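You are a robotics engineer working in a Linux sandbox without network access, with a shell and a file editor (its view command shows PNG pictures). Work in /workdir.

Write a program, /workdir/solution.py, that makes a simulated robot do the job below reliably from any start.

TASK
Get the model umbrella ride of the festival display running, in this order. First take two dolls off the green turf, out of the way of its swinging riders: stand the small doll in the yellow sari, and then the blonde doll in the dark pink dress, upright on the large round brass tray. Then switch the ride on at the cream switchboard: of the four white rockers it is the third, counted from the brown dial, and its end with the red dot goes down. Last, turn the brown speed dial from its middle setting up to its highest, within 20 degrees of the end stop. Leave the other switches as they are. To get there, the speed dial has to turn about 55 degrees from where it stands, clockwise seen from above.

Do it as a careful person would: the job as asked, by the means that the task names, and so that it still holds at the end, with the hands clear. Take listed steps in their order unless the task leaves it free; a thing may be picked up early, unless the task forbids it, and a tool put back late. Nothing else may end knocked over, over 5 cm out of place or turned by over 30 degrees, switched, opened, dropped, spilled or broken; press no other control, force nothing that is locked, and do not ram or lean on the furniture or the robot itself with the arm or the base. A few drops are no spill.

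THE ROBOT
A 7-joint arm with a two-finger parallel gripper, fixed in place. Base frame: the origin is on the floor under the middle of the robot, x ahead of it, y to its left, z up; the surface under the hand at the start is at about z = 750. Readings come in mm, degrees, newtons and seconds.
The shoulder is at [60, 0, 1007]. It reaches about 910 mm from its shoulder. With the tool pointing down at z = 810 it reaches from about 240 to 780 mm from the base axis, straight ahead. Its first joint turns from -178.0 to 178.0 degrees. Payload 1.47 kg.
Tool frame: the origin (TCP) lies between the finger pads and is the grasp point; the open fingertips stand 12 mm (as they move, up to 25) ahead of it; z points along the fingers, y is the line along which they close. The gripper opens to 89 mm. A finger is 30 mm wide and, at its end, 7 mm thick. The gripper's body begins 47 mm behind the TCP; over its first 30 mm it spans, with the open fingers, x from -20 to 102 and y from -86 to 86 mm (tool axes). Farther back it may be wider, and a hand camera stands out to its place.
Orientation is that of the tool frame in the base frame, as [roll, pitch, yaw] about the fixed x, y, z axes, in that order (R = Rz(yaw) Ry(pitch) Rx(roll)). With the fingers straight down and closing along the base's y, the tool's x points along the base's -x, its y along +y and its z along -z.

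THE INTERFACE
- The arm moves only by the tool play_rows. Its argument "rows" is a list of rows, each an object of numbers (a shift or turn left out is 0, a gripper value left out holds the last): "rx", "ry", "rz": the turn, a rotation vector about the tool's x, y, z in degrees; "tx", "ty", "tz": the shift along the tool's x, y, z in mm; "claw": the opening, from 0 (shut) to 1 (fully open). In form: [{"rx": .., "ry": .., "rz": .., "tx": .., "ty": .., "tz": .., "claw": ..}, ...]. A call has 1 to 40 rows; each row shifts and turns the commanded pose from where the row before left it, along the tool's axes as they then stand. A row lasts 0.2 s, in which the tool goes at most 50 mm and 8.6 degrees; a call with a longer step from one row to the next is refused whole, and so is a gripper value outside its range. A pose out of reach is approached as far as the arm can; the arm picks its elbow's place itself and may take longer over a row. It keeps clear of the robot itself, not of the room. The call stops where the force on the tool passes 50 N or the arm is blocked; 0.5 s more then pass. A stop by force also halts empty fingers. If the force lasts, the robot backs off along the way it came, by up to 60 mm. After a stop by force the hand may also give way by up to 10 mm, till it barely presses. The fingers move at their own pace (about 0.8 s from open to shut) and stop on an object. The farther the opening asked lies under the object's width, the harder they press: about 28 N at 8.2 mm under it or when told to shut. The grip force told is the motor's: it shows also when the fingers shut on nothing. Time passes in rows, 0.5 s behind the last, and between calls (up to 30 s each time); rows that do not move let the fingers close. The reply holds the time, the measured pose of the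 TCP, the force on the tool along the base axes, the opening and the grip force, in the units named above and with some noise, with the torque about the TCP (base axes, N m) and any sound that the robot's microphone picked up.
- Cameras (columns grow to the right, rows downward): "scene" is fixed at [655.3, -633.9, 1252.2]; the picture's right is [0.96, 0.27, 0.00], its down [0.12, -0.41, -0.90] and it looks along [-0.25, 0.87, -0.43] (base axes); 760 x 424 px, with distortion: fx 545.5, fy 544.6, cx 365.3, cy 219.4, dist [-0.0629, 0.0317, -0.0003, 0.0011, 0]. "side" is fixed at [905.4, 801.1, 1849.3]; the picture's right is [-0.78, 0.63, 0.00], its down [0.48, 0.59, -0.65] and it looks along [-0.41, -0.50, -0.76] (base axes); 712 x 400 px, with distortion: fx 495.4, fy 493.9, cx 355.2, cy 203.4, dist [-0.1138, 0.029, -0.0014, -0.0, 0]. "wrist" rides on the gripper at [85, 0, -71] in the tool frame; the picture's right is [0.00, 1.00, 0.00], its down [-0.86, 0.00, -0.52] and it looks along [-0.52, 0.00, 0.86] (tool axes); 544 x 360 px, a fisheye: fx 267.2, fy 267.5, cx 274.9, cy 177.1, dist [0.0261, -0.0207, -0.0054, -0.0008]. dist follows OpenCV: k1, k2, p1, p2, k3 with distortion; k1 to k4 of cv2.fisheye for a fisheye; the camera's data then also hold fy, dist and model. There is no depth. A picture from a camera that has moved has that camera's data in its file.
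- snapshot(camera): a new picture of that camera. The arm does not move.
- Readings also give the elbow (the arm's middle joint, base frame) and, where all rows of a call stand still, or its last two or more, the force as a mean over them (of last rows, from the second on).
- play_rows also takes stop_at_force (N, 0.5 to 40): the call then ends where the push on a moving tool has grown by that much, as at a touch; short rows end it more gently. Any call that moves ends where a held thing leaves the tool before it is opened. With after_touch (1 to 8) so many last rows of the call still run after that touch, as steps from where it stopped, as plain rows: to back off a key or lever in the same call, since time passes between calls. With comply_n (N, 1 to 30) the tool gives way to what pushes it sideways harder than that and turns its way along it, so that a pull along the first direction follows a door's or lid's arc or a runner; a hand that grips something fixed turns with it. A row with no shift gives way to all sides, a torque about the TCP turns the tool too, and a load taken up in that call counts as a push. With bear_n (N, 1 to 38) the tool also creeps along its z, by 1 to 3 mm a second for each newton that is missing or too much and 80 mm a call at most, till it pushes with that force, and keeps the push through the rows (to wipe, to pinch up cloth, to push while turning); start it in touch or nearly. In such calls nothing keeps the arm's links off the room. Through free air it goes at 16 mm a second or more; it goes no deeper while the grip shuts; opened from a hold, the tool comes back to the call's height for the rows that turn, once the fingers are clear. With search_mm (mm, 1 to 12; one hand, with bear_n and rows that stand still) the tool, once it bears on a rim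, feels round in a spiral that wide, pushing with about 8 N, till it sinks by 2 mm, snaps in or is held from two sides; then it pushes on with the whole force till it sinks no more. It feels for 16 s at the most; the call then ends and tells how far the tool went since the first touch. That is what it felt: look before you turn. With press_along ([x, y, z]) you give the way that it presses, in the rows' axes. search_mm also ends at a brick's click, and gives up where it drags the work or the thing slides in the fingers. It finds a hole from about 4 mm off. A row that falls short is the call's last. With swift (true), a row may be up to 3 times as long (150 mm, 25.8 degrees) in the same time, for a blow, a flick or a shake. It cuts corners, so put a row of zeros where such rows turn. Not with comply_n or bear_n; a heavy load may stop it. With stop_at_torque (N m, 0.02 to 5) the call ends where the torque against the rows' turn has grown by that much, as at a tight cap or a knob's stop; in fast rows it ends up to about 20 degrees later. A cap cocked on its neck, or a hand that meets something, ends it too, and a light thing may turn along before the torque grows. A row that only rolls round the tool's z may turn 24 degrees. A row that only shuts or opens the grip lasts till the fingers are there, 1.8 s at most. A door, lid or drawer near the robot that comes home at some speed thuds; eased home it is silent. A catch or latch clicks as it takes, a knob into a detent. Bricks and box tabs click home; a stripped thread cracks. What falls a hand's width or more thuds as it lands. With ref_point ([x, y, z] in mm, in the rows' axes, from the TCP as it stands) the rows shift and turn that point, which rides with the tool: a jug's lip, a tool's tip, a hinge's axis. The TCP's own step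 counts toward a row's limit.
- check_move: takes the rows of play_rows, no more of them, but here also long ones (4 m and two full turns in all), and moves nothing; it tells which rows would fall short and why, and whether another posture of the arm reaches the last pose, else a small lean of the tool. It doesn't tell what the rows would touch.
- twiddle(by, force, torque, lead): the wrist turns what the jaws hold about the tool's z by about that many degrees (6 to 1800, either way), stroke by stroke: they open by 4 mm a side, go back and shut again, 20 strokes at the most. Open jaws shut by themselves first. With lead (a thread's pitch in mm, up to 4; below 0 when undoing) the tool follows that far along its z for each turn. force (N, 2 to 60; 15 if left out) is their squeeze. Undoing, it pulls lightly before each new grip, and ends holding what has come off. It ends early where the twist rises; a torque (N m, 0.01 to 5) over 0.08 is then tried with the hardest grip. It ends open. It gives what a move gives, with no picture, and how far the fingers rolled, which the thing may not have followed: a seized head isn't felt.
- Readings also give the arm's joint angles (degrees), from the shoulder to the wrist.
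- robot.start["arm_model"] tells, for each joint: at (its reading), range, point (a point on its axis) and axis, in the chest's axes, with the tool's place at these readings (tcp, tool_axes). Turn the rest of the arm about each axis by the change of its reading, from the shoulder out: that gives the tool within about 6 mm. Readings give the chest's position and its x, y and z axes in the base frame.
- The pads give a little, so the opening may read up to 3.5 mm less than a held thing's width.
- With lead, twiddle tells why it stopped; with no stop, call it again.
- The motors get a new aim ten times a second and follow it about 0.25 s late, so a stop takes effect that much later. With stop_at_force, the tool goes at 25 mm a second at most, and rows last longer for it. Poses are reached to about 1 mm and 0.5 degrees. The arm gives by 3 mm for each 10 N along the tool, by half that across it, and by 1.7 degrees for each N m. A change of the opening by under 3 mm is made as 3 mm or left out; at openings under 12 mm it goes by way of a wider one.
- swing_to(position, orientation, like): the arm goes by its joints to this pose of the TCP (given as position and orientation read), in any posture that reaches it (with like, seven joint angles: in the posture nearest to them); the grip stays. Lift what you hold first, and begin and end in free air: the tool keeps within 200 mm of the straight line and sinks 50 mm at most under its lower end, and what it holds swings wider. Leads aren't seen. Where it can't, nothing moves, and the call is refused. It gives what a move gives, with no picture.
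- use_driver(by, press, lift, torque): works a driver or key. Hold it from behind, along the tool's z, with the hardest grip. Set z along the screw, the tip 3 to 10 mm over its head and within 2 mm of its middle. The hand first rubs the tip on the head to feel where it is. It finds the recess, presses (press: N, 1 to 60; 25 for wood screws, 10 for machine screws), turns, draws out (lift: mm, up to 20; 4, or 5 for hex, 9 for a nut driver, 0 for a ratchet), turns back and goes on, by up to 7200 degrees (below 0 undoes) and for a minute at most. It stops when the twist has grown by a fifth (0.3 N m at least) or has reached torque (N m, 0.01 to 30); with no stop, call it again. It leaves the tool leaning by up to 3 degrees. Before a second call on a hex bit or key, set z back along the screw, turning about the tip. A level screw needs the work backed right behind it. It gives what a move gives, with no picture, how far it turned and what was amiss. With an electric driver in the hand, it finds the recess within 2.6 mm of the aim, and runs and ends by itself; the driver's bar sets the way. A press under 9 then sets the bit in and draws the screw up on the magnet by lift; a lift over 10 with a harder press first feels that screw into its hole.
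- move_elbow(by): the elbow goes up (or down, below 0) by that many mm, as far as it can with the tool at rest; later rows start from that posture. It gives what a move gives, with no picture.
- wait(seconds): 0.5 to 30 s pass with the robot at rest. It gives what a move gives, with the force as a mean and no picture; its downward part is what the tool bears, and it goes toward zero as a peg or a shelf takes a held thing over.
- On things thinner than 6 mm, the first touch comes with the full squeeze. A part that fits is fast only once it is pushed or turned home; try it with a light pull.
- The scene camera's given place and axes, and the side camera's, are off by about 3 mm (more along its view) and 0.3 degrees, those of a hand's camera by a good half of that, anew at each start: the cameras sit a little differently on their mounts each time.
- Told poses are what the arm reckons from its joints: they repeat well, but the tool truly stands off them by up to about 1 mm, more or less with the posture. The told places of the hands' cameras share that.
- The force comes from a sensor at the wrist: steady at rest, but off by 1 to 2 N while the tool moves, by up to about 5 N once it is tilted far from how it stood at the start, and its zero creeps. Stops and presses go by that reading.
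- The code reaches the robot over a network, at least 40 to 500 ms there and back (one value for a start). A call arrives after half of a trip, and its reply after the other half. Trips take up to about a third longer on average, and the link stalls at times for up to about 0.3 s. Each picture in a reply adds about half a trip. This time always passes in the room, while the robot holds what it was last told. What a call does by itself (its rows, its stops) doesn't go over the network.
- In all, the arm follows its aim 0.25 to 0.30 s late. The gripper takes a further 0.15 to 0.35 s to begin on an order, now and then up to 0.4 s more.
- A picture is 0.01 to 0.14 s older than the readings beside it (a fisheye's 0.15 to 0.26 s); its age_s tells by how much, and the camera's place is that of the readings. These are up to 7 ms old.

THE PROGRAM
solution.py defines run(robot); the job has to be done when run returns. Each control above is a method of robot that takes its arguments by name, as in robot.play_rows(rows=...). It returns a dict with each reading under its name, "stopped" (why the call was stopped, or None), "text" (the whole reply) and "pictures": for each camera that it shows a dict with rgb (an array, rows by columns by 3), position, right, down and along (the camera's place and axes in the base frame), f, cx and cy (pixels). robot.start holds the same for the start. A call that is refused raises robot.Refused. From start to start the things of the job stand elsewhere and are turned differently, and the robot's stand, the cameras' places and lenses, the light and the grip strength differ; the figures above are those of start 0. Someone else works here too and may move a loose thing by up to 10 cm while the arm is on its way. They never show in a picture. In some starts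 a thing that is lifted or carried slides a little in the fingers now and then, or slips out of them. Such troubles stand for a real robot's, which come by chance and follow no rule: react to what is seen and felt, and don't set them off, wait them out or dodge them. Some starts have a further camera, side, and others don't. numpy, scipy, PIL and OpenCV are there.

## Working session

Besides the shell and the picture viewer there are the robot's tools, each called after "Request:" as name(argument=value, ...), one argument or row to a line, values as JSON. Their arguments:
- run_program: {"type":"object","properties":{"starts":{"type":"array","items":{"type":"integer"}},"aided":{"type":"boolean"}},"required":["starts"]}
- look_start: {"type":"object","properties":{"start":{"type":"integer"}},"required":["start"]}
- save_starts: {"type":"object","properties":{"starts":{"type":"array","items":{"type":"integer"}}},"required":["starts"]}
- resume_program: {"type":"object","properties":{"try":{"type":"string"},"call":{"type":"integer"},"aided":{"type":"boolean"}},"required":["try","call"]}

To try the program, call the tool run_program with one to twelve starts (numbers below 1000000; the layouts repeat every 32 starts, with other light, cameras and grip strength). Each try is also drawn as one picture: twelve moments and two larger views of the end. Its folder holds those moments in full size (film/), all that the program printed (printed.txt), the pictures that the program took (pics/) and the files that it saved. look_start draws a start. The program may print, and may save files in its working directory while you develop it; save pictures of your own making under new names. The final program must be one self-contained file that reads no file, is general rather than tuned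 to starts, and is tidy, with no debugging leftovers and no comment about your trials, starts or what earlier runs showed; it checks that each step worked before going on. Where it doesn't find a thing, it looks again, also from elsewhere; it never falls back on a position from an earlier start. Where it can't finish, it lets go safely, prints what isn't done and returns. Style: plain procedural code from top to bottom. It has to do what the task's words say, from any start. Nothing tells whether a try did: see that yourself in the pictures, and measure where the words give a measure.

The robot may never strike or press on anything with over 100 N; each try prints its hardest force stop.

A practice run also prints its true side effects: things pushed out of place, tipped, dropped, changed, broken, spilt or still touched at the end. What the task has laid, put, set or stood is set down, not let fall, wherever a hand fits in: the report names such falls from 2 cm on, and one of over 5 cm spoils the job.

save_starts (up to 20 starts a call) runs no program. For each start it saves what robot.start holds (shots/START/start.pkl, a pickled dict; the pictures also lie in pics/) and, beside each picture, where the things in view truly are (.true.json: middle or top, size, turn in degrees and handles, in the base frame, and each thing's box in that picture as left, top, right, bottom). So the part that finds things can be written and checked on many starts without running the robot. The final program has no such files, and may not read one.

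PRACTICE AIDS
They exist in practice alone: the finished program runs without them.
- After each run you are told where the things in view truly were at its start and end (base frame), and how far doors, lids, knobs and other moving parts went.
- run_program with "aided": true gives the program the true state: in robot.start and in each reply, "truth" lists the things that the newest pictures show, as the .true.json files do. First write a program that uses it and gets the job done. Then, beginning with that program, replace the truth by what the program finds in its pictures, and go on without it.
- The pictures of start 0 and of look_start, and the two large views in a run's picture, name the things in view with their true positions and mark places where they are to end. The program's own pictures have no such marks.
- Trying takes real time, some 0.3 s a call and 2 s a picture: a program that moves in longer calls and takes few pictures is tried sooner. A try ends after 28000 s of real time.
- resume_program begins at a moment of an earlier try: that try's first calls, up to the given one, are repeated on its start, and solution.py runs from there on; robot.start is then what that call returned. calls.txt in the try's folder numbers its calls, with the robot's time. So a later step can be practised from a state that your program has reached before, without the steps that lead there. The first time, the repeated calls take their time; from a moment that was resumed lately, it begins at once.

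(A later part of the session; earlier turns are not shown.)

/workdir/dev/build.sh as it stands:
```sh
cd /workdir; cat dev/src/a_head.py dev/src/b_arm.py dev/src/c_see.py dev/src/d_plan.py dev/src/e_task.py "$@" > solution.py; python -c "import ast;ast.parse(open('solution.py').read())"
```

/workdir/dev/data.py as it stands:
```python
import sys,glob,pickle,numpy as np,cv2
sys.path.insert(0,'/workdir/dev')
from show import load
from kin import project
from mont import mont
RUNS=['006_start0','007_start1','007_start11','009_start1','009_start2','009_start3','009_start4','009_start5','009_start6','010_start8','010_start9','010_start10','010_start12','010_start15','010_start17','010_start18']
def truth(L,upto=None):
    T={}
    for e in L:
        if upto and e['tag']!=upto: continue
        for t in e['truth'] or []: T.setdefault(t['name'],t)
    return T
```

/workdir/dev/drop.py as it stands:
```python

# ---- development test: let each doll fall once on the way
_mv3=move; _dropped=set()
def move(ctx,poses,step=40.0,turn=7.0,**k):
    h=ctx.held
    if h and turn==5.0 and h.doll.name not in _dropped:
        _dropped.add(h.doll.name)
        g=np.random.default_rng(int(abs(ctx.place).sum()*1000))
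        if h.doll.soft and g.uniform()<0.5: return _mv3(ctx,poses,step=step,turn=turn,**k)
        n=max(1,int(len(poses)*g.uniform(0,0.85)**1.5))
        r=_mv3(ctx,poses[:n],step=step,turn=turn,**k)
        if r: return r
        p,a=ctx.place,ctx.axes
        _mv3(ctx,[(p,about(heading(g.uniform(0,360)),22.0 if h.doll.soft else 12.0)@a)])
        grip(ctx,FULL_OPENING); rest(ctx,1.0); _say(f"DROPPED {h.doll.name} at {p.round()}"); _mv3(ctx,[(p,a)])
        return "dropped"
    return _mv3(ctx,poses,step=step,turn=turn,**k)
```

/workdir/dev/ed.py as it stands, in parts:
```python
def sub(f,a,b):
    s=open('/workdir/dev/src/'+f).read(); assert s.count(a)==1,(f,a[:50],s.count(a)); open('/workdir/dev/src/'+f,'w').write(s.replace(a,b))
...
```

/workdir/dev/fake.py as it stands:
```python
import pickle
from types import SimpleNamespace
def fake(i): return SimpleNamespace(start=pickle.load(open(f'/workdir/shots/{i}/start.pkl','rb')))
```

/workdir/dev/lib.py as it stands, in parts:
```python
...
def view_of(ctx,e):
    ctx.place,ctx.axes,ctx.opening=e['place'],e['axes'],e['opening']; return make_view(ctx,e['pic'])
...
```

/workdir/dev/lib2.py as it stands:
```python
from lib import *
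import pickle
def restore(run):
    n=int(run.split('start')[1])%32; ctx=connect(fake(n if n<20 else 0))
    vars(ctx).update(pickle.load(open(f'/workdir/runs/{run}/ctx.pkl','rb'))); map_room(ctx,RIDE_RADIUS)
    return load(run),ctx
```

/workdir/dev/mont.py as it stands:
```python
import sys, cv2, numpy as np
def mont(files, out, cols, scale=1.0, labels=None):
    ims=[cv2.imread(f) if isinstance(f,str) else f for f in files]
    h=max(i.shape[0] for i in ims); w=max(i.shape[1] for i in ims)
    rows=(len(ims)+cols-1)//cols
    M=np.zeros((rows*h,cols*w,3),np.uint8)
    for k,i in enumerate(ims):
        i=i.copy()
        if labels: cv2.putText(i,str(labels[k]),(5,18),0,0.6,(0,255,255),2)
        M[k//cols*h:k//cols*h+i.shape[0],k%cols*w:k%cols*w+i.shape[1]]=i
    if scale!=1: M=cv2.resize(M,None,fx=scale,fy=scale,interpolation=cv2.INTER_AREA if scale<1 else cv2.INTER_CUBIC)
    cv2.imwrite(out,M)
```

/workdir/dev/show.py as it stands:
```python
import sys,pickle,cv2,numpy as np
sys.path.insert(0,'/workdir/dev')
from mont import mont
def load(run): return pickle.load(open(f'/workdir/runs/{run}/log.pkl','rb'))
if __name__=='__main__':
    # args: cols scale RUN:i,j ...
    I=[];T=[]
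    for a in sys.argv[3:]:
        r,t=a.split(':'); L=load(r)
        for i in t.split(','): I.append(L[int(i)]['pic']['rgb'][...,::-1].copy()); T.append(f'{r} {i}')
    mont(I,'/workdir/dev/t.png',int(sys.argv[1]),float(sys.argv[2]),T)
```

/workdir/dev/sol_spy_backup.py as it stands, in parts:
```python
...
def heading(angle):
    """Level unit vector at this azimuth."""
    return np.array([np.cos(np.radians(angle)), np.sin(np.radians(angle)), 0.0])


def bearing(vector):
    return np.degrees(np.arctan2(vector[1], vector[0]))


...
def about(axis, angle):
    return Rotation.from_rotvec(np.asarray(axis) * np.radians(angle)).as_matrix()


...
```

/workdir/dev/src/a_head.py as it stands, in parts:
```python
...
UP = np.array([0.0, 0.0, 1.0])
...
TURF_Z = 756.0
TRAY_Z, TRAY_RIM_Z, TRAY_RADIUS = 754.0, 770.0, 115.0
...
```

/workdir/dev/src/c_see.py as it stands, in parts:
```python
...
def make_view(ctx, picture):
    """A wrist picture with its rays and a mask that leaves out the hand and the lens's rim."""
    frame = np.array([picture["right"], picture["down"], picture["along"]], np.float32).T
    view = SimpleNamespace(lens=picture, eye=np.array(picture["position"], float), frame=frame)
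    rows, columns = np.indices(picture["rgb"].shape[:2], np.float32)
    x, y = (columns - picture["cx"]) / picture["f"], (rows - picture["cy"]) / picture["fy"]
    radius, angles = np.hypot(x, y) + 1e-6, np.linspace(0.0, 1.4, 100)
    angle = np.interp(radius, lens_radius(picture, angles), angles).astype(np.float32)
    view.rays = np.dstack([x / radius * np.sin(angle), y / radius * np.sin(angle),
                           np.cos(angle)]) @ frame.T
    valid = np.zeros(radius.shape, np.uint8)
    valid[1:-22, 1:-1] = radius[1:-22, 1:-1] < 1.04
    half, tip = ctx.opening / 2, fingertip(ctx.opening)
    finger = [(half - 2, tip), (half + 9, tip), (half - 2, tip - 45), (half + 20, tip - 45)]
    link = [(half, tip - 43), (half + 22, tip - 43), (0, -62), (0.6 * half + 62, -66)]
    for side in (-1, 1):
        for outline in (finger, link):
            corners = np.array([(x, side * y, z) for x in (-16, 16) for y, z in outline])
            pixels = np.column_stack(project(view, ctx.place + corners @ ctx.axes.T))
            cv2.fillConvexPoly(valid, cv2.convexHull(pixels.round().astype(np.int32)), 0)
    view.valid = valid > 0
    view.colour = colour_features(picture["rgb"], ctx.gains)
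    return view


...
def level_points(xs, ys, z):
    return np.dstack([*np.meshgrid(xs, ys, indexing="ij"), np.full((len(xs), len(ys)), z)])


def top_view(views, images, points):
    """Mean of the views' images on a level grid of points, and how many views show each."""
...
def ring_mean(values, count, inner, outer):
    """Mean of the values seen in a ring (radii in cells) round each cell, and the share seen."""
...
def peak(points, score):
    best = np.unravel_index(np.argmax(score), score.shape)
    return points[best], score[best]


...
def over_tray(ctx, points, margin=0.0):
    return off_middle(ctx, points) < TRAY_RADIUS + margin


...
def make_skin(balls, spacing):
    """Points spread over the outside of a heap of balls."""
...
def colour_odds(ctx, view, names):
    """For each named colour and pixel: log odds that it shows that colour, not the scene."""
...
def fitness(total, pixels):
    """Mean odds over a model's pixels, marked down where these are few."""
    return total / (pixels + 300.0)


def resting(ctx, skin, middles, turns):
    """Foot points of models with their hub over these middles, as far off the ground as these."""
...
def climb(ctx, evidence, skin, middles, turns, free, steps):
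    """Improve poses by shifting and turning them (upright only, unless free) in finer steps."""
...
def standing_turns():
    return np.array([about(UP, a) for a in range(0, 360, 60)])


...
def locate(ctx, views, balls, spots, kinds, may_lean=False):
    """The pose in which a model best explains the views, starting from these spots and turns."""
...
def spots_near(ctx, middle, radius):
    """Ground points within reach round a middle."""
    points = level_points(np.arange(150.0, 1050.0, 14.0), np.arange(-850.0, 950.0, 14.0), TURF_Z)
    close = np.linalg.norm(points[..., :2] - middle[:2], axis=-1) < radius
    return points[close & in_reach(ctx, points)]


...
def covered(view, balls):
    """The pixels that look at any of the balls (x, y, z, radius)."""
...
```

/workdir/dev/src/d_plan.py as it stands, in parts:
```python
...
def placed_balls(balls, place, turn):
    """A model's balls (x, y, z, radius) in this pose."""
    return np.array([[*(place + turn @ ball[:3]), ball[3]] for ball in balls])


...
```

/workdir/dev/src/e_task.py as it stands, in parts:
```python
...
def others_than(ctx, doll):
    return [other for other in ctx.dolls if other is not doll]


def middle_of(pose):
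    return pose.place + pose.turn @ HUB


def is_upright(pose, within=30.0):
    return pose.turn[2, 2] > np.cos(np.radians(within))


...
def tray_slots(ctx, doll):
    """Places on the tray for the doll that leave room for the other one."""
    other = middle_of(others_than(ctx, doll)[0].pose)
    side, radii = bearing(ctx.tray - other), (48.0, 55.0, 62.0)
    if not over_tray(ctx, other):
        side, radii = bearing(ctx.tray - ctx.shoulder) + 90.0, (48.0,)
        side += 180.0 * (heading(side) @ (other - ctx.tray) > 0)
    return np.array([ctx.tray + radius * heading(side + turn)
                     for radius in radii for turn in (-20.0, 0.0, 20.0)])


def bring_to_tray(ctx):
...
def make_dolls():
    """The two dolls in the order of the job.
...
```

View /workdir/runs/036_start1163/film.png

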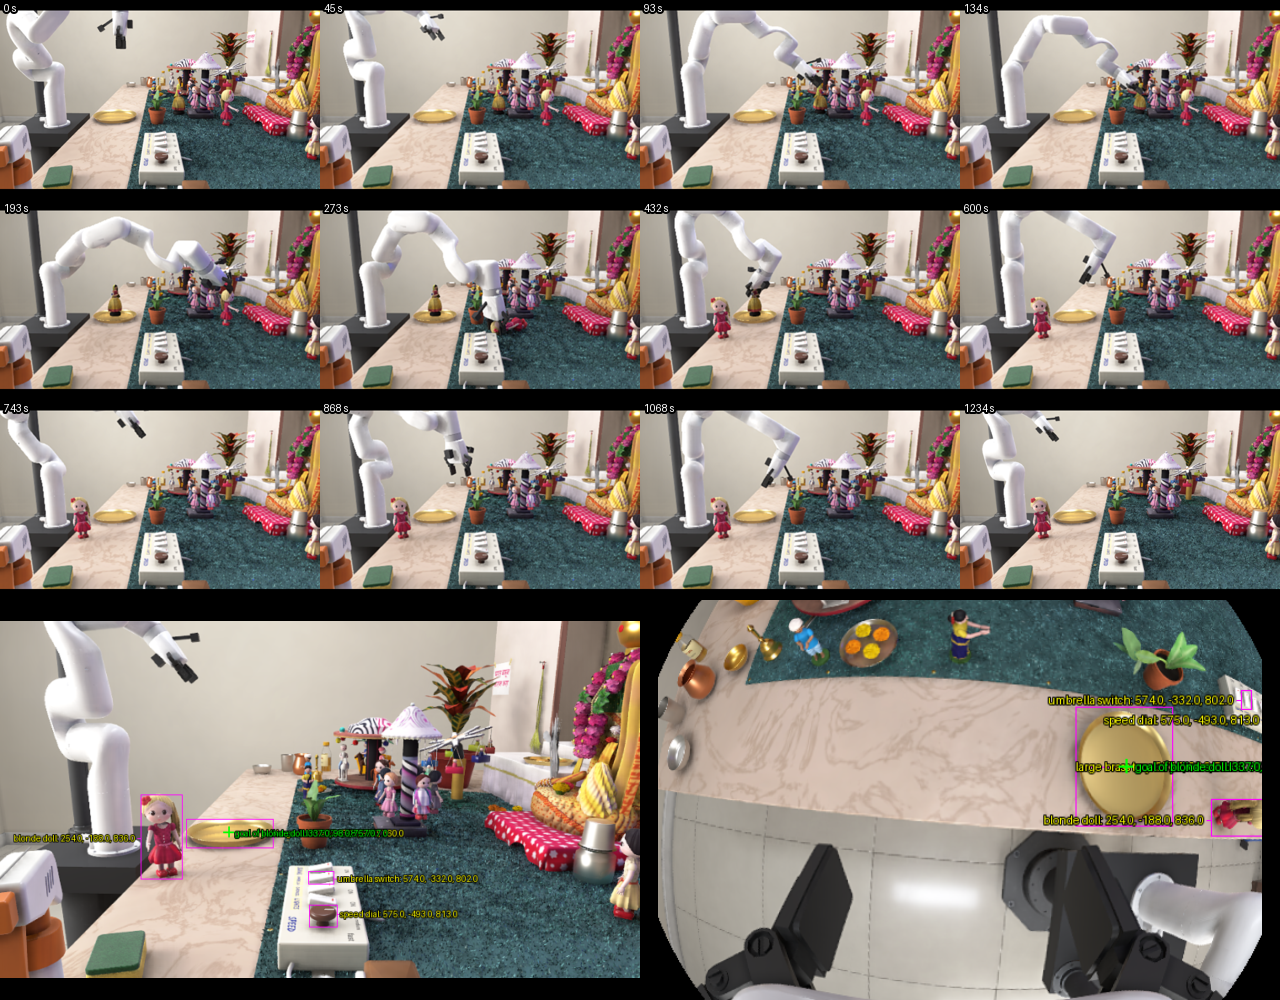

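```bash
cd /workdir && python dev/show.py 3 0.8 036_start1163:29,30,31 036_start1174:34,35,36 && grep -c "follow_tray -> True" runs/03[1-6]*/log.txt | grep -v ":0"
```

```text
runs/035_start1109/log.txt:8
runs/036_start1157/log.txt:2
runs/036_start1163/log.txt:5
runs/036_start1167/log.txt:5
runs/036_start1174/log.txt:2
```

View /workdir/dev/t.png

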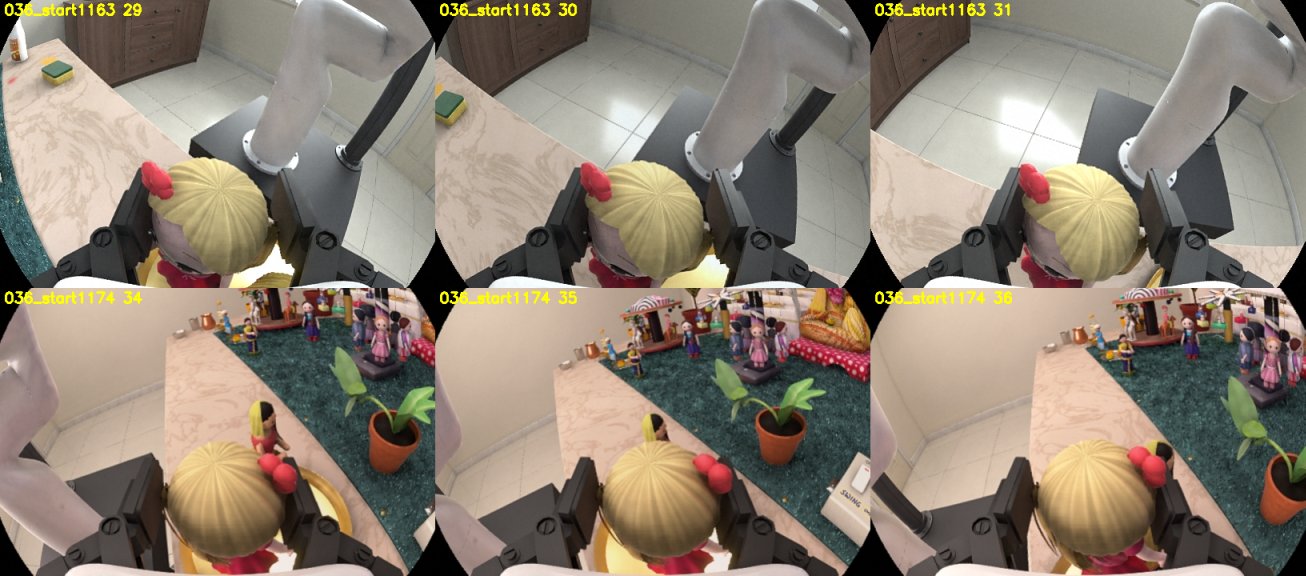

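```bash
cd /workdir && cat dev/lib.py; for r in 035_start1109 036_start1157 036_start1167; do echo == $r; grep -n -B2 "follow_tray -> True" runs/$r/log.txt | cut -c1-170 | grep -v route | head -14; done; ls runs | wc -l; ls runs/*/log.pkl | wc -l; grep -l "follow_tray -> True" runs/*/log.txt
```

```text
import sys,time,os; sys.path.insert(0,'/workdir/dev')
from data import load,RUNS,truth,mont
from fake import fake
for f in ('a_head','b_arm','c_see','d_plan','e_task'): exec(compile(open(f'/workdir/dev/src/{f}.py').read(),f,'exec'))
def view_of(ctx,e):
    ctx.place,ctx.axes,ctx.opening=e['place'],e['axes'],e['opening']; return make_view(ctx,e['pic'])
def setup(r):
    L=load(r); n=int(r.split('start')[1])%32; ctx=connect(fake(n if n<20 else 0))
    V=[view_of(ctx,e) for e in L if e['tag']=='survey']; balance_white(ctx,V); ctx.turf=map_turf(V); ctx.tray=find_tray(V)
    return L,ctx,V
def err(f,t): return (f.place[:2]-t['centre'][:2]).round(1).tolist(), round(wrap(bearing(f.turn[:,0])-t['yaw'])), round(f.fitness,2), round(f.pixels)
== 035_start1109
76- 437.2 carry -> True tcp[352, 57, 954] w58.4 g25.1 J[-38, 45, 69, 100, -20, 128, -174] [bl 338,65,796 y128 t1]
77: 438.6 follow_tray -> True [bl 338,65,796 y127 t1]
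--
81- 442.1   ELBOW sw0.77 gap88 [265.0, -98.0, 1199.0] -> pred [234.0, -127.0, 1213.0] real [246.0, -148.0, 1187.0] J[-38.0, 45.0, 69.0, 100.0, -20.0, 128.0, -174.0] -> [-
82- 442.1 carry -> True tcp[306, 57, 959] w58.4 g25.1 J[-51, 51, 84, 112, -20, 126, -164] [bl 294,67,800 y127 t1]
83: 443.5 follow_tray -> True [bl 294,67,800 y127 t1]
--
86- 446.9   ELBOW sw0.85 gap88 [246.0, -148.0, 1187.0] -> pred [224.0, -160.0, 1197.0] real [237.0, -180.0, 1165.0] J[-51.0, 51.0, 84.0, 112.0, -20.0, 126.0, -164.0] -> [
87- 446.9 carry -> True tcp[271, 55, 960] w58.4 g25.5 J[-57, 58, 91, 119, -19, 126, -156] [bl 258,66,801 y127 t1]
88: 448.2 follow_tray -> True [bl 258,66,801 y127 t2]
--
96- 493.8   ELBOW sw0.09 gap71 [-13.0, 92.0, 1280.0] -> pred [-70.0, 224.0, 1154.0] real [48.0, 261.0, 1149.0] J[-52.0, -34.0, -2.0, 127.0, 20.0, 54.0, -35.0] -> [-86.0, 
97- 495.1 look_at -> view38
98: 495.1 follow_tray -> True
== 036_start1157
108- 531.9 carry -> True tcp[365, 358, 936] w68.4 g28.1 J[-17, 47, 38, 119, -111, -58, 37] [bl 358,368,787 y161 t5]
109: 533.0 follow_tray -> True [bl 358,368,788 y161 t4]
--
117- 564.2 look_at -> view45
118- 568.6 look_at -> view46
119: 568.6 follow_tray -> True
== 036_start1167
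45- 263.8 carry -> True tcp[407, 191, 938] w58.4 g23.8 J[40, 32, 2, 87, -20, 116, 140] [bl 410,198,792 y71 t3]
46: 265.0 follow_tray -> True [bl 411,198,792 y71 t3]
--
50- 269.1 carry -> True tcp[311, 180, 944] w58.4 g23.4 J[40, 20, 1, 104, -6, 114, 153] [bl 315,186,800 y56 t2]
51: 270.3 follow_tray -> True [bl 315,186,800 y56 t2]
--
54- 274.1 carry -> True tcp[245, 193, 944] w58.4 g23.1 J[47, 13, 7, 115, -8, 112, 153] [bl 247,199,800 y71 t2]
55: 275.3 follow_tray -> True [bl 247,199,800 y71 t2]
--
58- 283.9 carry -> True tcp[383, 192, 944] w58.4 g22.9 J[38, 32, -1, 85, -10, 120, 148] [bl 387,197,799 y56 t2]
59: 285.1 follow_tray -> True [bl 387,196,799 y56 t2]
--
63- 310.8 look_at -> view29
64- 315.6 look_at -> view30
141
126
runs/019_start13/log.txt
runs/021_start13/log.txt
runs/025_start320/log.txt
runs/025_start322/log.txt
runs/025_start325/log.txt
runs/025_start328/log.txt
runs/029_start659/log.txt
runs/035_start1109/log.txt
runs/036_start1157/log.txt
runs/036_start1163/log.txt
runs/036_start1167/log.txt
runs/036_start1174/log.txt
```

```bash
cd /workdir && for r in 019_start13 021_start13 025_start320 025_start322 025_start325 025_start328 029_start659; do echo == $r; grep -B2 "follow_tray -> True" runs/$r/log.txt | cut -c1-150 | grep -v route | head -7; done; python - <<'E'
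import pickle,glob,numpy as np
for f in sorted(glob.glob('/workdir/runs/*/log.pkl')):
    L=pickle.load(open(f,'rb')); last={}
    for i,e in enumerate(L):
        for t in e.get('truth') or []:
            n=t['name']
            if 'tray' in n:
                c=np.array(t['centre'][:2])
                if n in last and np.linalg.norm(c-last[n])>12: print(f.split('/')[-2],i,n,last[n],c)
                last[n]=c
E
```

```text
== 019_start13
 160.5   close_on -> None tcp[470, 342, 933] w16.4 g12.3 J[137, -84, -78, 119, -71, 69, -14] [ye 471,358,751 y-140 t12]
 166.1 carry -> True tcp[381, 100, 932] w16.1 g10.1 J[106, -97, -67, 129, -51, 104, -68] [ye 369,134,749 y-109 t33]
 167.4 follow_tray -> True [ye 368,134,749 y-109 t33]
--
 589.8 look_at -> view52
 600.5 look_at -> view53
 600.5 follow_tray -> True
== 021_start13
 371.2 follow_slide -> True [bl 363,33,779 y11 t11]
 381.3 carry -> True tcp[360, 11, 950] w58.5 g24.1 J[-58, 65, 92, 105, -32, 130, -160] [bl 347,17,797 y119 t3]
 382.6 follow_tray -> True [bl 347,17,797 y119 t3]
 382.6   sight_head -> head c[-2.4, -0.6, 16.2] lean[0.2, -0.6] sight[-0.681, 0.089, 0.727] view30 [bl 347,17,797 y119 t3]
 385.6 carry -> True tcp[347, 18, 950] w58.5 g23.6 J[-59, 65, 93, 108, -31, 129, -158] [bl 334,25,796 y119 t3]
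 386.9 follow_tray -> True [bl 334,25,796 y119 t3]
== 025_start320
 147.6 BELIEF tray off by [ 20. -22.   0.]
 155.4 carry -> True tcp[327, 394, 927] w29.3 g25.9 J[63, 5, -27, 128, 62, 65, -126] [ye 325,396,796 y-12 t2]
 156.8 follow_tray -> True [ye 325,396,796 y-13 t2]
--
 286.9 BELIEF tray off by [ 2. 90.  0.]
 300.7 carry -> True tcp[362, 403, 943] w58.3 g27.1 J[101, 42, -58, 82, 12, 94, 128] [bl 367,409,796 y57 t1]
 302.1 follow_tray -> True [bl 367,409,796 y57 t1]
== 025_start322
 118.6 BELIEF tray off by [  7. -87.   0.]
 130.4 carry -> True tcp[270, -298, 927] w32.8 g17.0 J[-148, 26, 90, 122, -4, 79, -131] [ye 270,-300,798 y-46 t2]
 131.5 follow_tray -> True [ye 270,-299,798 y-46 t2]
--
 254.1 BELIEF tray off by [ 22. -83.   0.]
 267.4 carry -> True tcp[346, -230, 942] w58.3 g19.1 J[70, 66, -102, 134, 24, 69, 79] [bl 339,-232,796 y-161 t2]
 268.4 follow_tray -> True [bl 339,-232,796 y-161 t2]
== 025_start325
 124.1 BELIEF tray off by [16. 51.  0.]
 129.8 carry -> True tcp[303, 478, 926] w30.4 g20.9 J[39, 2, 25, 132, -34, 22, 53] [ye 302,477,793 y76 t2]
 131.1 follow_tray -> True [ye 303,477,793 y76 t2]
--
 243.9 BELIEF tray off by [ 25. -30.   0.]
 257.0 carry -> True tcp[356, 306, 942] w58.4 g22.7 J[-45, 36, 84, 118, 3, 71, -108] [bl 360,299,798 y-55 t1]
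 258.2 follow_tray -> True [bl 360,299,798 y-55 t1]
== 025_start328
 136.7 look_at -> view16
 141.1 look_at -> view17
 141.1 follow_tray -> True
--
 281.9 BELIEF tray off by [ 12. -85.   0.]
 290.0 carry -> True tcp[354, -165, 943] w58.5 g18.8 J[-26, -7, -17, 129, 19, 80, -142] [bl 357,-162,793 y74 t4]
 291.1 follow_tray -> True [bl 357,-162,793 y74 t4]
== 029_start659
 276.3 carry -> True tcp[322, -237, 928] w27.1 g23.8 J[-20, 22, -6, 105, -23, 106, 138] [ye 320,-220,773 y-115 t18]
 277.6 follow_tray -> True [ye 320,-220,773 y-115 t18]
019_start13 16 large brass tray [368.  57.] [359.  40.]
029_start659 21 large brass tray [ 352. -212.] [ 356. -276.]
```

```bash
cd /workdir/dev && cat > t30.py <<'E'
from lib2 import *
import glob,sys
rows=[]
D=make_dolls(); names={'yellow sari doll':D[0],'blonde doll':D[1]}
def contrast_map(views):
    step=3.0
    points = level_points(np.arange(50.0, 900.0, step), np.arange(-800.0, 900.0, step), TRAY_RIM_Z)
    yellow = [np.clip((view.colour[..., 1] - 0.05) / 0.06, 0, 1) for view in views]
    share, count = top_view(views, yellow, points)
    inside, seen = ring_mean(share, count, (TRAY_RADIUS - 14) / step, TRAY_RADIUS / step)
    outside, _ = ring_mean(share, count, (TRAY_RADIUS + 2) / step, (TRAY_RADIUS + 16) / step)
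    return points,(inside - outside) * np.minimum(seen / 0.4, 1),seen
for f in sorted(glob.glob('/workdir/runs/0[23]*/ctx.pkl')):
    r=f.split('/')[-2]
    if int(r[:3])<25: continue
    try: L,ctx=restore(r)
    except Exception as e: print(r,'skip',e); continue
    T={}
    for i,e in enumerate(L):
        for t in e.get('truth') or []: T[t['name']]=t
        if e['opening']>75 or 'large brass tray' not in T: continue
        tray=np.array(T['large brass tray']['centre'][:2])
        if np.linalg.norm(e['place'][:2]-tray)>170: continue
        n=min(names,key=lambda n:np.linalg.norm(np.array(T[n]['centre'][:2])-e['place'][:2])); d=names[n]
        turn=about(UP,T[n]['yaw']); balls=placed_balls(d.balls,e['place']-turn@d.hold,turn)
        v=view_of(ctx,e); out=[]
        for m in (None,12):
            w=SimpleNamespace(**vars(v))
            if m: w.valid=v.valid&~covered(v,balls+[0,0,0,m])
            p,c,seen=contrast_map([w]); away=np.linalg.norm(p[...,:2]-tray,axis=-1)
            far=c*((away>15)&(away<260)); 
            out+=[c[away<6].max(),seen[away<6].max(),far.max(),away.ravel()[far.argmax()]]
        rows.append((r,i,n[:2],*out))
pickle.dump(rows,open('t30.pkl','wb'))
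for x in rows:
    if x[5]>max(.35,1.5*x[3]) or x[9]>max(.3,1.3*x[7]) or x[7]<0.4: print(x[:3],np.round(x[3:],2).tolist())
print(len(rows))
E
time python t30.py
```

```text
('025_start320', 17, 'ye') [0.48, 0.28, 0.26, 92.89, 0.19, 0.14, 0.16, 15.81]
('028_start659', 12, 'ye') [0.36, 0.22, 0.23, 15.13, 0.14, 0.11, 0.13, 16.55]
('028_start659', 27, 'bl') [0.76, 0.51, 0.4, 16.0, 0.29, 0.29, 0.19, 158.46]
('029_start659', 22, 'ye') [0.48, 0.28, 0.34, 15.62, 0.28, 0.16, 0.3, 245.9]
('029_start659', 44, 'bl') [0.37, 0.46, 0.37, 62.24, 0.11, 0.12, 0.35, 216.92]
('029_start659', 45, 'bl') [0.43, 0.56, 0.37, 15.03, 0.29, 0.18, 0.26, 15.03]
('029_start960', 12, 'ye') [0.49, 0.25, 0.23, 88.65, 0.18, 0.1, 0.16, 16.28]
('029_start963', 20, 'bl') [0.64, 0.69, 0.41, 15.3, 0.27, 0.29, 0.22, 151.43]
('029_start979', 12, 'ye') [0.59, 0.31, 0.4, 15.03, 0.32, 0.18, 0.27, 15.81]
('032_start26', 26, 'bl') [0.56, 0.38, 0.38, 15.3, 0.01, 0.06, 0.22, 230.08]
('032_start26', 27, 'bl') [0.39, 0.51, 0.38, 91.24, 0.27, 0.15, 0.29, 244.79]
('034_start1001', 12, 'ye') [0.52, 0.27, 0.31, 16.76, 0.36, 0.18, 0.29, 15.65]
('034_start26', 12, 'ye') [0.58, 0.27, 0.37, 15.3, 0.33, 0.17, 0.29, 17.49]
('034_start58', 24, 'bl') [0.47, 0.42, 0.58, 15.3, 0.09, 0.07, 0.28, 222.99]
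('034_start58', 25, 'bl') [0.53, 0.61, 0.53, 15.3, 0.37, 0.23, 0.32, 18.0]
('035_start1109', 34, 'bl') [0.03, 0.26, 0.45, 61.66, 0.0, 0.0, 0.01, 135.33]
('035_start1109', 35, 'bl') [0.06, 0.23, 0.46, 97.42, 0.0, 0.0, 0.0, 204.02]
('035_start1109', 36, 'bl') [0.07, 0.16, 0.48, 133.54, 0.0, 0.0, 0.0, 238.11]
('035_start1109', 50, 'bl') [0.07, 0.22, 0.41, 43.0, 0.0, 0.0, 0.02, 136.69]
('035_start1109', 51, 'bl') [0.13, 0.31, 0.55, 99.25, 0.0, 0.0, 0.0, 131.69]
('035_start1109', 52, 'bl') [0.2, 0.18, 0.58, 156.89, 0.0, 0.0, 0.0, 184.22]
('035_start1109', 53, 'bl') [0.26, 0.15, 0.39, 202.02, 0.25, 0.14, 0.22, 16.0]
('035_start1109', 58, 'bl') [0.1, 0.06, 0.29, 144.7, 0.0, 0.0, -0.0, 964.22]
('035_start1109', 60, 'bl') [0.69, 0.59, 0.58, 15.03, 0.3, 0.29, 0.26, 17.0]
('035_start1112', 12, 'ye') [0.59, 0.3, 0.36, 16.03, 0.25, 0.14, 0.22, 16.12]
('035_start1126', 49, 'bl') [0.76, 0.46, 0.46, 15.52, 0.2, 0.18, 0.24, 24.08]
('035_start1134', 40, 'bl') [0.71, 0.51, 0.42, 16.16, 0.0, 0.0, 0.22, 208.02]
('035_start1134', 41, 'bl') [0.78, 0.56, 0.45, 17.49, 0.01, 0.03, 0.2, 170.47]
('035_start1139', 12, 'ye') [0.44, 0.25, 0.37, 15.81, 0.21, 0.13, 0.19, 17.0]
('035_start1139', 29, 'bl') [0.5, 0.57, 0.39, 52.17, 0.39, 0.21, 0.29, 15.23]
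('035_start1139', 30, 'bl') [0.49, 0.61, 0.39, 48.04, 0.39, 0.23, 0.31, 15.81]
('035_start90', 16, 'ye') [0.45, 0.24, 0.27, 16.16, 0.24, 0.14, 0.23, 15.3]
('036_start1124', 29, 'bl') [0.63, 0.42, 0.46, 15.56, 0.0, 0.02, 0.14, 182.39]
('036_start1157', 43, 'bl') [0.06, 0.27, 0.44, 61.33, 0.0, 0.0, 0.2, 220.06]
('036_start1157', 44, 'bl') [0.1, 0.24, 0.4, 93.35, 0.0, 0.0, 0.01, 255.39]
('036_start1163', 29, 'bl') [-0.04, 0.26, 0.49, 109.25, 0.0, 0.0, 0.01, 224.27]
('036_start1163', 30, 'bl') [0.0, 0.11, 0.54, 179.0, 0.0, 0.0, 0.0, 145.84]
('036_start1164', 39, 'bl') [0.82, 0.43, 0.52, 17.46, 0.03, 0.1, 0.18, 174.64]
('036_start1167', 25, 'bl') [0.12, 0.21, 0.52, 77.65, 0.0, 0.0, 0.03, 259.73]
('036_start1167', 26, 'bl') [0.21, 0.23, 0.53, 164.01, 0.08, 0.06, 0.08, 19.42]
('036_start1167', 28, 'bl') [0.22, 0.28, 0.52, 95.63, 0.0, 0.0, 0.03, 248.24]
('036_start1174', 34, 'bl') [0.4, 0.49, 0.41, 105.12, 0.16, 0.11, 0.16, 240.6]
('036_start1174', 35, 'bl') [0.11, 0.39, 0.41, 87.02, 0.0, 0.0, 0.22, 259.86]
('036_start1174', 36, 'bl') [0.03, 0.2, 0.45, 186.01, 0.0, 0.0, 0.17, 232.59]
('036_start1174', 37, 'bl') [0.0, 0.0, 0.25, 228.0, 0.0, 0.0, 0.08, 200.48]
141
real	0m18.453s
user	0m17.484s
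sys	0m0.813s
```

```bash
cd /workdir/dev && python - <<'E'
s=open('t30.py').read()
s=s.replace("for m in (None,12):","for m in (None,14):").replace("covered(v,balls+[0,0,0,m])","covered(v,[(*e['place'],e['opening']/2+m)])").replace("(away<260)","(away<160)").replace("(away>15)","(away>22)").replace("seen / 0.4","seen / (0.4 if views[0].valid is v.valid else 0.25)")
s=s.replace("if x[5]>max(.35,1.5*x[3]) or x[9]>max(.3,1.3*x[7]) or x[7]<0.4:","if x[9]>max(.25,1.0*x[7]) or x[7]<0.4:")
open('t31.py','w').write(s)
E
time python t31.py
```

```text
('028_start659', 12, 'ye') [0.36, 0.22, 0.23, 79.06, 0.24, 0.13, 0.19, 22.14]
('028_start659', 27, 'bl') [0.76, 0.51, 0.31, 22.2, 0.22, 0.25, 0.19, 158.46]
('029_start659', 44, 'bl') [0.37, 0.46, 0.37, 62.24, 0.18, 0.12, 0.21, 159.08]
('032_start26', 26, 'bl') [0.56, 0.38, 0.33, 28.46, 0.03, 0.05, 0.1, 158.77]
('034_start58', 24, 'bl') [0.47, 0.42, 0.41, 24.0, 0.18, 0.08, 0.17, 42.11]
('035_start1109', 34, 'bl') [0.03, 0.26, 0.45, 61.66, 0.0, 0.0, 0.02, 145.67]
('035_start1109', 35, 'bl') [0.06, 0.23, 0.46, 97.42, 0.0, 0.0, 0.0, 42.01]
('035_start1109', 36, 'bl') [0.07, 0.16, 0.48, 133.54, 0.0, 0.0, 0.0, 83.43]
('035_start1109', 50, 'bl') [0.07, 0.22, 0.41, 43.0, 0.0, 0.0, 0.03, 157.11]
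('035_start1109', 51, 'bl') [0.13, 0.31, 0.55, 99.25, 0.0, 0.0, 0.0, 131.69]
('035_start1109', 52, 'bl') [0.2, 0.18, 0.58, 156.89, 0.0, 0.0, 0.0, 155.05]
('035_start1109', 58, 'bl') [0.1, 0.06, 0.29, 144.7, 0.0, 0.0, 0.0, 964.22]
('035_start1120', 36, 'bl') [0.77, 0.64, 0.35, 36.35, 0.21, 0.15, 0.19, 22.2]
('035_start1126', 49, 'bl') [0.76, 0.46, 0.39, 49.09, 0.0, 0.0, 0.17, 156.11]
('035_start1126', 50, 'bl') [0.79, 0.64, 0.42, 55.73, 0.06, 0.09, 0.18, 145.62]
('035_start1134', 40, 'bl') [0.71, 0.51, 0.31, 24.19, 0.01, 0.03, 0.16, 159.03]
('035_start1134', 41, 'bl') [0.78, 0.56, 0.35, 23.43, 0.01, 0.03, 0.16, 159.71]
('035_start90', 16, 'ye') [0.45, 0.24, 0.24, 75.0, 0.38, 0.15, 0.24, 24.0]
('036_start1124', 29, 'bl') [0.63, 0.42, 0.42, 23.09, 0.0, 0.0, 0.11, 142.97]
('036_start1157', 43, 'bl') [0.06, 0.27, 0.44, 61.33, 0.0, 0.0, 0.2, 158.81]
('036_start1157', 44, 'bl') [0.1, 0.24, 0.4, 93.35, 0.0, 0.0, 0.0, 145.07]
('036_start1163', 29, 'bl') [-0.04, 0.26, 0.49, 109.25, 0.0, 0.0, 0.0, 134.63]
('036_start1163', 30, 'bl') [0.0, 0.11, 0.27, 144.52, 0.0, 0.0, 0.0, 115.32]
('036_start1164', 39, 'bl') [0.82, 0.43, 0.43, 23.09, 0.0, 0.0, 0.15, 159.35]
('036_start1164', 40, 'bl') [0.82, 0.55, 0.42, 22.36, 0.0, 0.02, 0.12, 157.97]
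('036_start1167', 25, 'bl') [0.12, 0.21, 0.52, 77.65, 0.0, 0.0, 0.01, 155.79]
('036_start1167', 26, 'bl') [0.21, 0.23, 0.48, 158.08, 0.13, 0.06, 0.13, 22.36]
('036_start1167', 28, 'bl') [0.22, 0.28, 0.52, 95.63, 0.0, 0.0, 0.01, 157.28]
('036_start1174', 34, 'bl') [0.4, 0.49, 0.41, 105.12, 0.3, 0.13, 0.24, 24.52]
('036_start1174', 35, 'bl') [0.11, 0.39, 0.41, 87.02, 0.0, 0.0, 0.14, 147.26]
('036_start1174', 36, 'bl') [0.03, 0.2, 0.32, 153.64, 0.0, 0.0, 0.22, 153.29]
('036_start1174', 37, 'bl') [0.0, 0.0, 0.11, 159.2, 0.0, 0.0, 0.13, 152.9]
141
real	0m17.712s
user	0m17.159s
sys	0m0.554s
```

```bash
cd /workdir/dev && cat t27.py; python show.py 3 0.8 036_start1157:26,27,28,45,46,47 2>&1 | tail -1 || true; python - <<'E'
import pickle
L=pickle.load(open('/workdir/runs/036_start1157/log.pkl','rb'))
for t in L[28]['truth']:
    if 'sari' in t['name'] or 'tray' in t['name']: print(t)
E
```

```text
from lib2 import *
import re,glob
from multiprocessing import Pool
def job(run):
    out=[]
    try: L,ctx=restore(run)
    except Exception as e: return []
    lines=open(f'/workdir/runs/{run}/log.txt').read().split('\n'); last=None
    for a,b,c in zip(lines,lines[1:],lines[2:]):
        if 'look_at' in a and 'look_at' in b and re.search(r'sighting -> pose.* t0 .*\[bl',c): last=(a,b)
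    if last is None or not all(over_tray(ctx,d.pose.place) for d in ctx.dolls): return []
    V=[view_of(ctx,L[int(re.search(r'view(\d+)',x)[1])]) for x in last]
    for doll in ctx.dolls:
        ob=doll_balls(others_than(ctx,doll)); W=[SimpleNamespace(**{**vars(v),"valid":v.valid&~covered(v,ob)}) for v in V]
        p=locate(ctx,W,doll.balls,spots_near(ctx,middle_of(doll.pose),40.0),standing_turns(),True)
        out.append((run,doll.soft,round(np.degrees(np.arccos(min(p.turn[2,2],1)))),round(p.fitness,2),round(p.place[2]),round(np.linalg.norm(p.place-doll.pose.place))))
    return out
runs=[os.path.basename(os.path.dirname(p)) for p in sorted(glob.glob('/workdir/runs/0[23]*/ctx.pkl'))][-60:]
with Pool(2) as P: R=sum(P.map(job,runs),[])
print(len(R)); [print(r) for r in R if r[2]>0 or r[4]>755 or r[5]>8]
for run in ('035_start1124','035_start1111','034_start26'):
    L,ctx=restore(run); M=pickle.load(open(f'/workdir/runs/{run}/moves.pkl','rb')); ctx.robot.start.update(M['start'])
    t0=time.process_time(); G=plan_grasps(ctx,ctx.dolls[1]); print(run,round(time.process_time()-t0,1),[(g.hold[2],g.axes[:,2].round(2).tolist(),g.axes[2,1].round(2)) for g in G[:3]])
{'name': 'yellow sari doll', 'centre': [260.0, 420.0, 845.0], 'size': [85.0, 75.0, 170.0], 'yaw': 72.0, 'tilt': 18, 'foot_top_z': [748.0, 941.0]}
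{'name': 'large brass tray', 'centre': [312.0, 386.0, 760.0], 'size': [230.0, 230.0, 20.0], 'yaw': 154.0, 'tilt': 0, 'foot_top_z': [750.0, 770.0]}
```

View /workdir/dev/t.png

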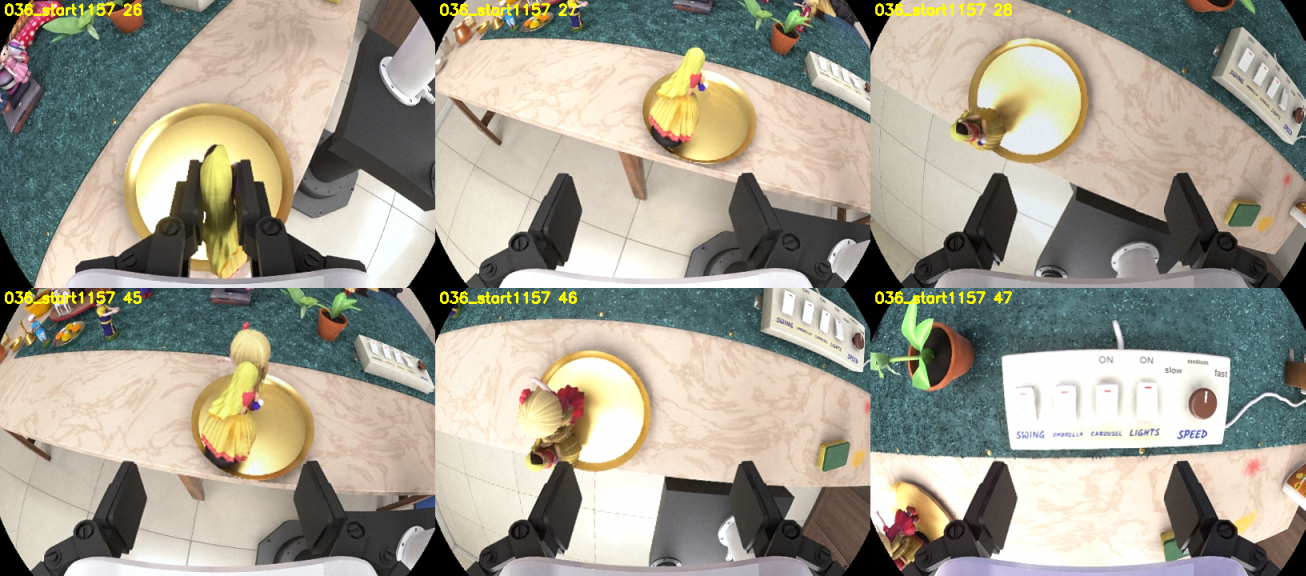

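```bash
cd /workdir/dev && cat > t32.py <<'E'
from lib2 import *
L,ctx=restore('036_start1157'); ctx.tray=np.array([312.,386,754]); doll=ctx.dolls[0]
V=[view_of(ctx,L[i]) for i in (27,28)]
fine=make_skin(doll.balls,5.0); ev=[(v,colour_odds(ctx,v,fine.names)) for v in V]
p=locate(ctx,V,doll.balls,spots_near(ctx,np.array([270,410,756.]),130.0),standing_turns(),True)
print(p.place,p.total,p.fitness,p.turn[2,2])
for dz in (0,6,12):
  for steps in ((6,3,1.5),(10,6,3,1.5)):
    m=middle_of(p).copy(); m[2]=TURF_Z+dz
    m,t,tot,px=climb(ctx,ev,fine,m[None],p.turn[None],True,steps); print(dz,steps,m.round(),np.degrees(np.arccos(t[0,2,2])).round(),tot,fitness(tot,px),resting(ctx,fine,m,t).round())
for a in range(0,360,45):
    t=about(heading(a),18)@p.turn; m=middle_of(p).copy(); m[2]=TURF_Z
    m,t,tot,px=climb(ctx,ev,fine,m[None],t[None],True,(6,3,1.5)); print(a,m.round(),np.degrees(np.arccos(t[0,2,2])).round(),tot,fitness(tot,px),resting(ctx,fine,m,t).round())
E
python t32.py
```

```text
[275.7 411.7 754. ] 9062.47802734375 1.1486984459978593 0.9999999999999998
0 (6, 3, 1.5) [[276. 412. 756.]] 0.0 [9062.47802734] [1.14869845] [[276. 412. 754.]]
0 (10, 6, 3, 1.5) [[276. 412. 756.]] 0.0 [9062.47802734] [1.14869845] [[276. 412. 754.]]
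6 (6, 3, 1.5) [[276. 412. 756.]] 0.0 [9062.47802734] [1.14869845] [[276. 412. 754.]]
6 (10, 6, 3, 1.5) [[276. 412. 752.]] 0.0 [9062.47802734] [1.14869845] [[276. 412. 754.]]
12 (6, 3, 1.5) [[276. 412. 756.]] 0.0 [9062.47802734] [1.14869845] [[276. 412. 754.]]
12 (10, 6, 3, 1.5) [[276. 412. 748.]] 0.0 [9062.47802734] [1.14869845] [[276. 412. 754.]]
0 [[279. 413. 758.]] 3.0 [9008.5625] [1.13806638] [[280. 417. 757.]]
45 [[271. 418. 735.]] 7.0 [9385.77929688] [1.21737206] [[268. 426. 756.]]
90 [[261. 412. 762.]] 14.0 [9154.88232422] [1.10839863] [[242. 414. 763.]]
135 [[265. 410. 756.]] 9.0 [9353.74560547] [1.1654927] [[254. 409. 756.]]
180 [[270. 409. 756.]] 6.0 [8972.24609375] [1.12416807] [[261. 409. 756.]]
225 [[274. 407. 756.]] 4.0 [8661.12255859] [1.0731615] [[271. 403. 756.]]
270 [[282. 418. 758.]] 10.0 [8571.92651367] [1.11014492] [[292. 426. 758.]]
315 [[282. 415. 756.]] 6.0 [8849.64550781] [1.14298214] [[286. 420. 756.]]
```

```bash
cd /workdir/dev && python - <<'E'
from ed import *
sub('c_see','''    """A wrist picture with its rays and a mask that leaves out the hand and the lens's rim."""''','''    """A wrist picture with its rays, masking the hand, what it grips and the lens's rim."""''')
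sub('c_see','''    view.valid = valid > 0
''','''    view.valid = (valid > 0) & ~covered(view, [(*ctx.place, half + 14.0)] if ctx.held else [])
''')
sub('c_see','np.minimum(seen / 0.4, 1)','np.minimum(seen / 0.28, 1)')
sub('e_task','''    """Places on the tray for the doll that leave room for the other one."""
    other = middle_of(others_than(ctx, doll)[0].pose)
    side, radii = bearing(ctx.tray - other), (48.0, 55.0, 62.0)
    if not over_tray(ctx, other):
        side, radii = bearing(ctx.tray - ctx.shoulder) + 90.0, (48.0,)
        side += 180.0 * (heading(side) @ (other - ctx.tray) > 0)
''','''    """Places on the tray for the doll that leave room for the other one.

    A doll that was taken up lying may hang askew, so on an empty tray she goes to the middle.
    """
    other = middle_of(others_than(ctx, doll)[0].pose)
    side, radii = bearing(ctx.tray - other), (48.0, 55.0, 62.0)
    if not over_tray(ctx, other):
        side, radii = bearing(ctx.tray - ctx.shoulder) + 90.0, (48.0 * is_upright(doll.pose),)
        side += 180.0 * (heading(side) @ (other - ctx.tray) > 0)
''')
E
cat ed.py; cat > t33.py <<'E'
from lib2 import *
import glob
out=[]
for f in sorted(glob.glob('/workdir/runs/0[23]*/ctx.pkl')):
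    r=f.split('/')[-2]
    if int(r[:3])<26: continue
    L,ctx=restore(r); ctx.held=None
    V=[view_of(ctx,e) for e in L[:8]]
    step=3.0
    points = level_points(np.arange(50.0, 900.0, step), np.arange(-800.0, 900.0, step), TRAY_RIM_Z)
    yellow = [np.clip((view.colour[..., 1] - 0.05) / 0.06, 0, 1) for view in V]
    share, count = top_view(V, yellow, points)
    inside, seen = ring_mean(share, count, (TRAY_RADIUS - 14) / step, TRAY_RADIUS / step)
    outside, _ = ring_mean(share, count, (TRAY_RADIUS + 2) / step, (TRAY_RADIUS + 16) / step)
    c=(inside - outside) * np.minimum(seen / 0.28, 1); m,b=peak(points,c); away=np.linalg.norm(points[...,:2]-m[:2],axis=-1)
    out.append((round(b,2),round(c[away>40].max(),2),r))
print(sorted(out)[:5],sorted(out,key=lambda x:-x[1])[:5],len(out))
E
python t33.py
```

```text
def sub(f,a,b):
    s=open('/workdir/dev/src/'+f).read(); assert s.count(a)==1,(f,a[:50],s.count(a)); open('/workdir/dev/src/'+f,'w').write(s.replace(a,b))
def between(f,a,b,new):
    s=open('/workdir/dev/src/'+f).read(); i=s.index(a); j=s.index(b,i); open('/workdir/dev/src/'+f,'w').write(s[:i]+new+s[j:])
[(np.float64(0.66), np.float64(0.17), '035_start90'), (np.float64(0.67), np.float64(0.16), '032_start26'), (np.float64(0.67), np.float64(0.16), '034_start26'), (np.float64(0.68), np.float64(0.15), '026_start643'), (np.float64(0.69), np.float64(0.14), '035_start1139')] [(np.float64(0.84), np.float64(0.31), '035_start1126'), (np.float64(0.75), np.float64(0.29), '026_start646'), (np.float64(0.8), np.float64(0.23), '036_start1174'), (np.float64(0.87), np.float64(0.22), '036_start1163'), (np.float64(0.82), np.float64(0.21), '034_start1005')] 54Traceback (most recent call last):
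  File "<stdin>", line 2, in <module>
  File "/workdir/dev/ed.py", line 2, in sub
    s=open('/workdir/dev/src/'+f).read(); assert s.count(a)==1,(f,a[:50],s.count(a)); open('/workdir/dev/src/'+f,'w').write(s.replace(a,b))
      ~~~~^^^^^^^^^^^^^^^^^^^^^^^
FileNotFoundError: [Errno 2] No such file or directory: '/workdir/dev/src/c_see'
```

```bash
cd /workdir/dev && python - <<'E'
from ed import *
sub('c_see.py','''    """A wrist picture with its rays and a mask that leaves out the hand and the lens's rim."""''','''    """A wrist picture with its rays, masking the hand, what it grips and the lens's rim."""''')
sub('c_see.py','''    view.valid = valid > 0
''','''    view.valid = (valid > 0) & ~covered(view, [(*ctx.place, half + 14.0)] if ctx.held else [])
''')
sub('c_see.py','np.minimum(seen / 0.4, 1)','np.minimum(seen / 0.28, 1)')
sub('e_task.py','''    """Places on the tray for the doll that leave room for the other one."""
    other = middle_of(others_than(ctx, doll)[0].pose)
    side, radii = bearing(ctx.tray - other), (48.0, 55.0, 62.0)
    if not over_tray(ctx, other):
        side, radii = bearing(ctx.tray - ctx.shoulder) + 90.0, (48.0,)
        side += 180.0 * (heading(side) @ (other - ctx.tray) > 0)
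''','''    """Places on the tray for the doll that leave room for the other one.

    A doll that was taken up lying may hang askew, so on an empty tray she goes to the middle.
    """
    other = middle_of(others_than(ctx, doll)[0].pose)
    side, radii = bearing(ctx.tray - other), (48.0, 55.0, 62.0)
    if not over_tray(ctx, other):
        side, radii = bearing(ctx.tray - ctx.shoulder) + 90.0, (48.0 * is_upright(doll.pose),)
        side += 180.0 * (heading(side) @ (other - ctx.tray) > 0)
''')
E
cd /workdir && sh dev/build.sh dev/spy.py dev/drop.py && python -c "import ast;ast.parse(open('solution.py').read())" && cat dev/sm.sh
```

```text
# short summary of runs
for r in "$@"; do sh /workdir/dev/lg.sh $r 'sighting\|close_on\|approach -> g\|read_dial\|twist\|press_r\|ride_t\|w=0.0\|set_down\|sight_head' | sed 's/ J\[[^]]*\]//; s/the force on the tool changed by as much as/touch/; s/heard=None//; s/ the commanded//; s/ F=\[[^]]*\]//; s/ tcp\[[^]]*\]//' | cut -c1-135; done
```

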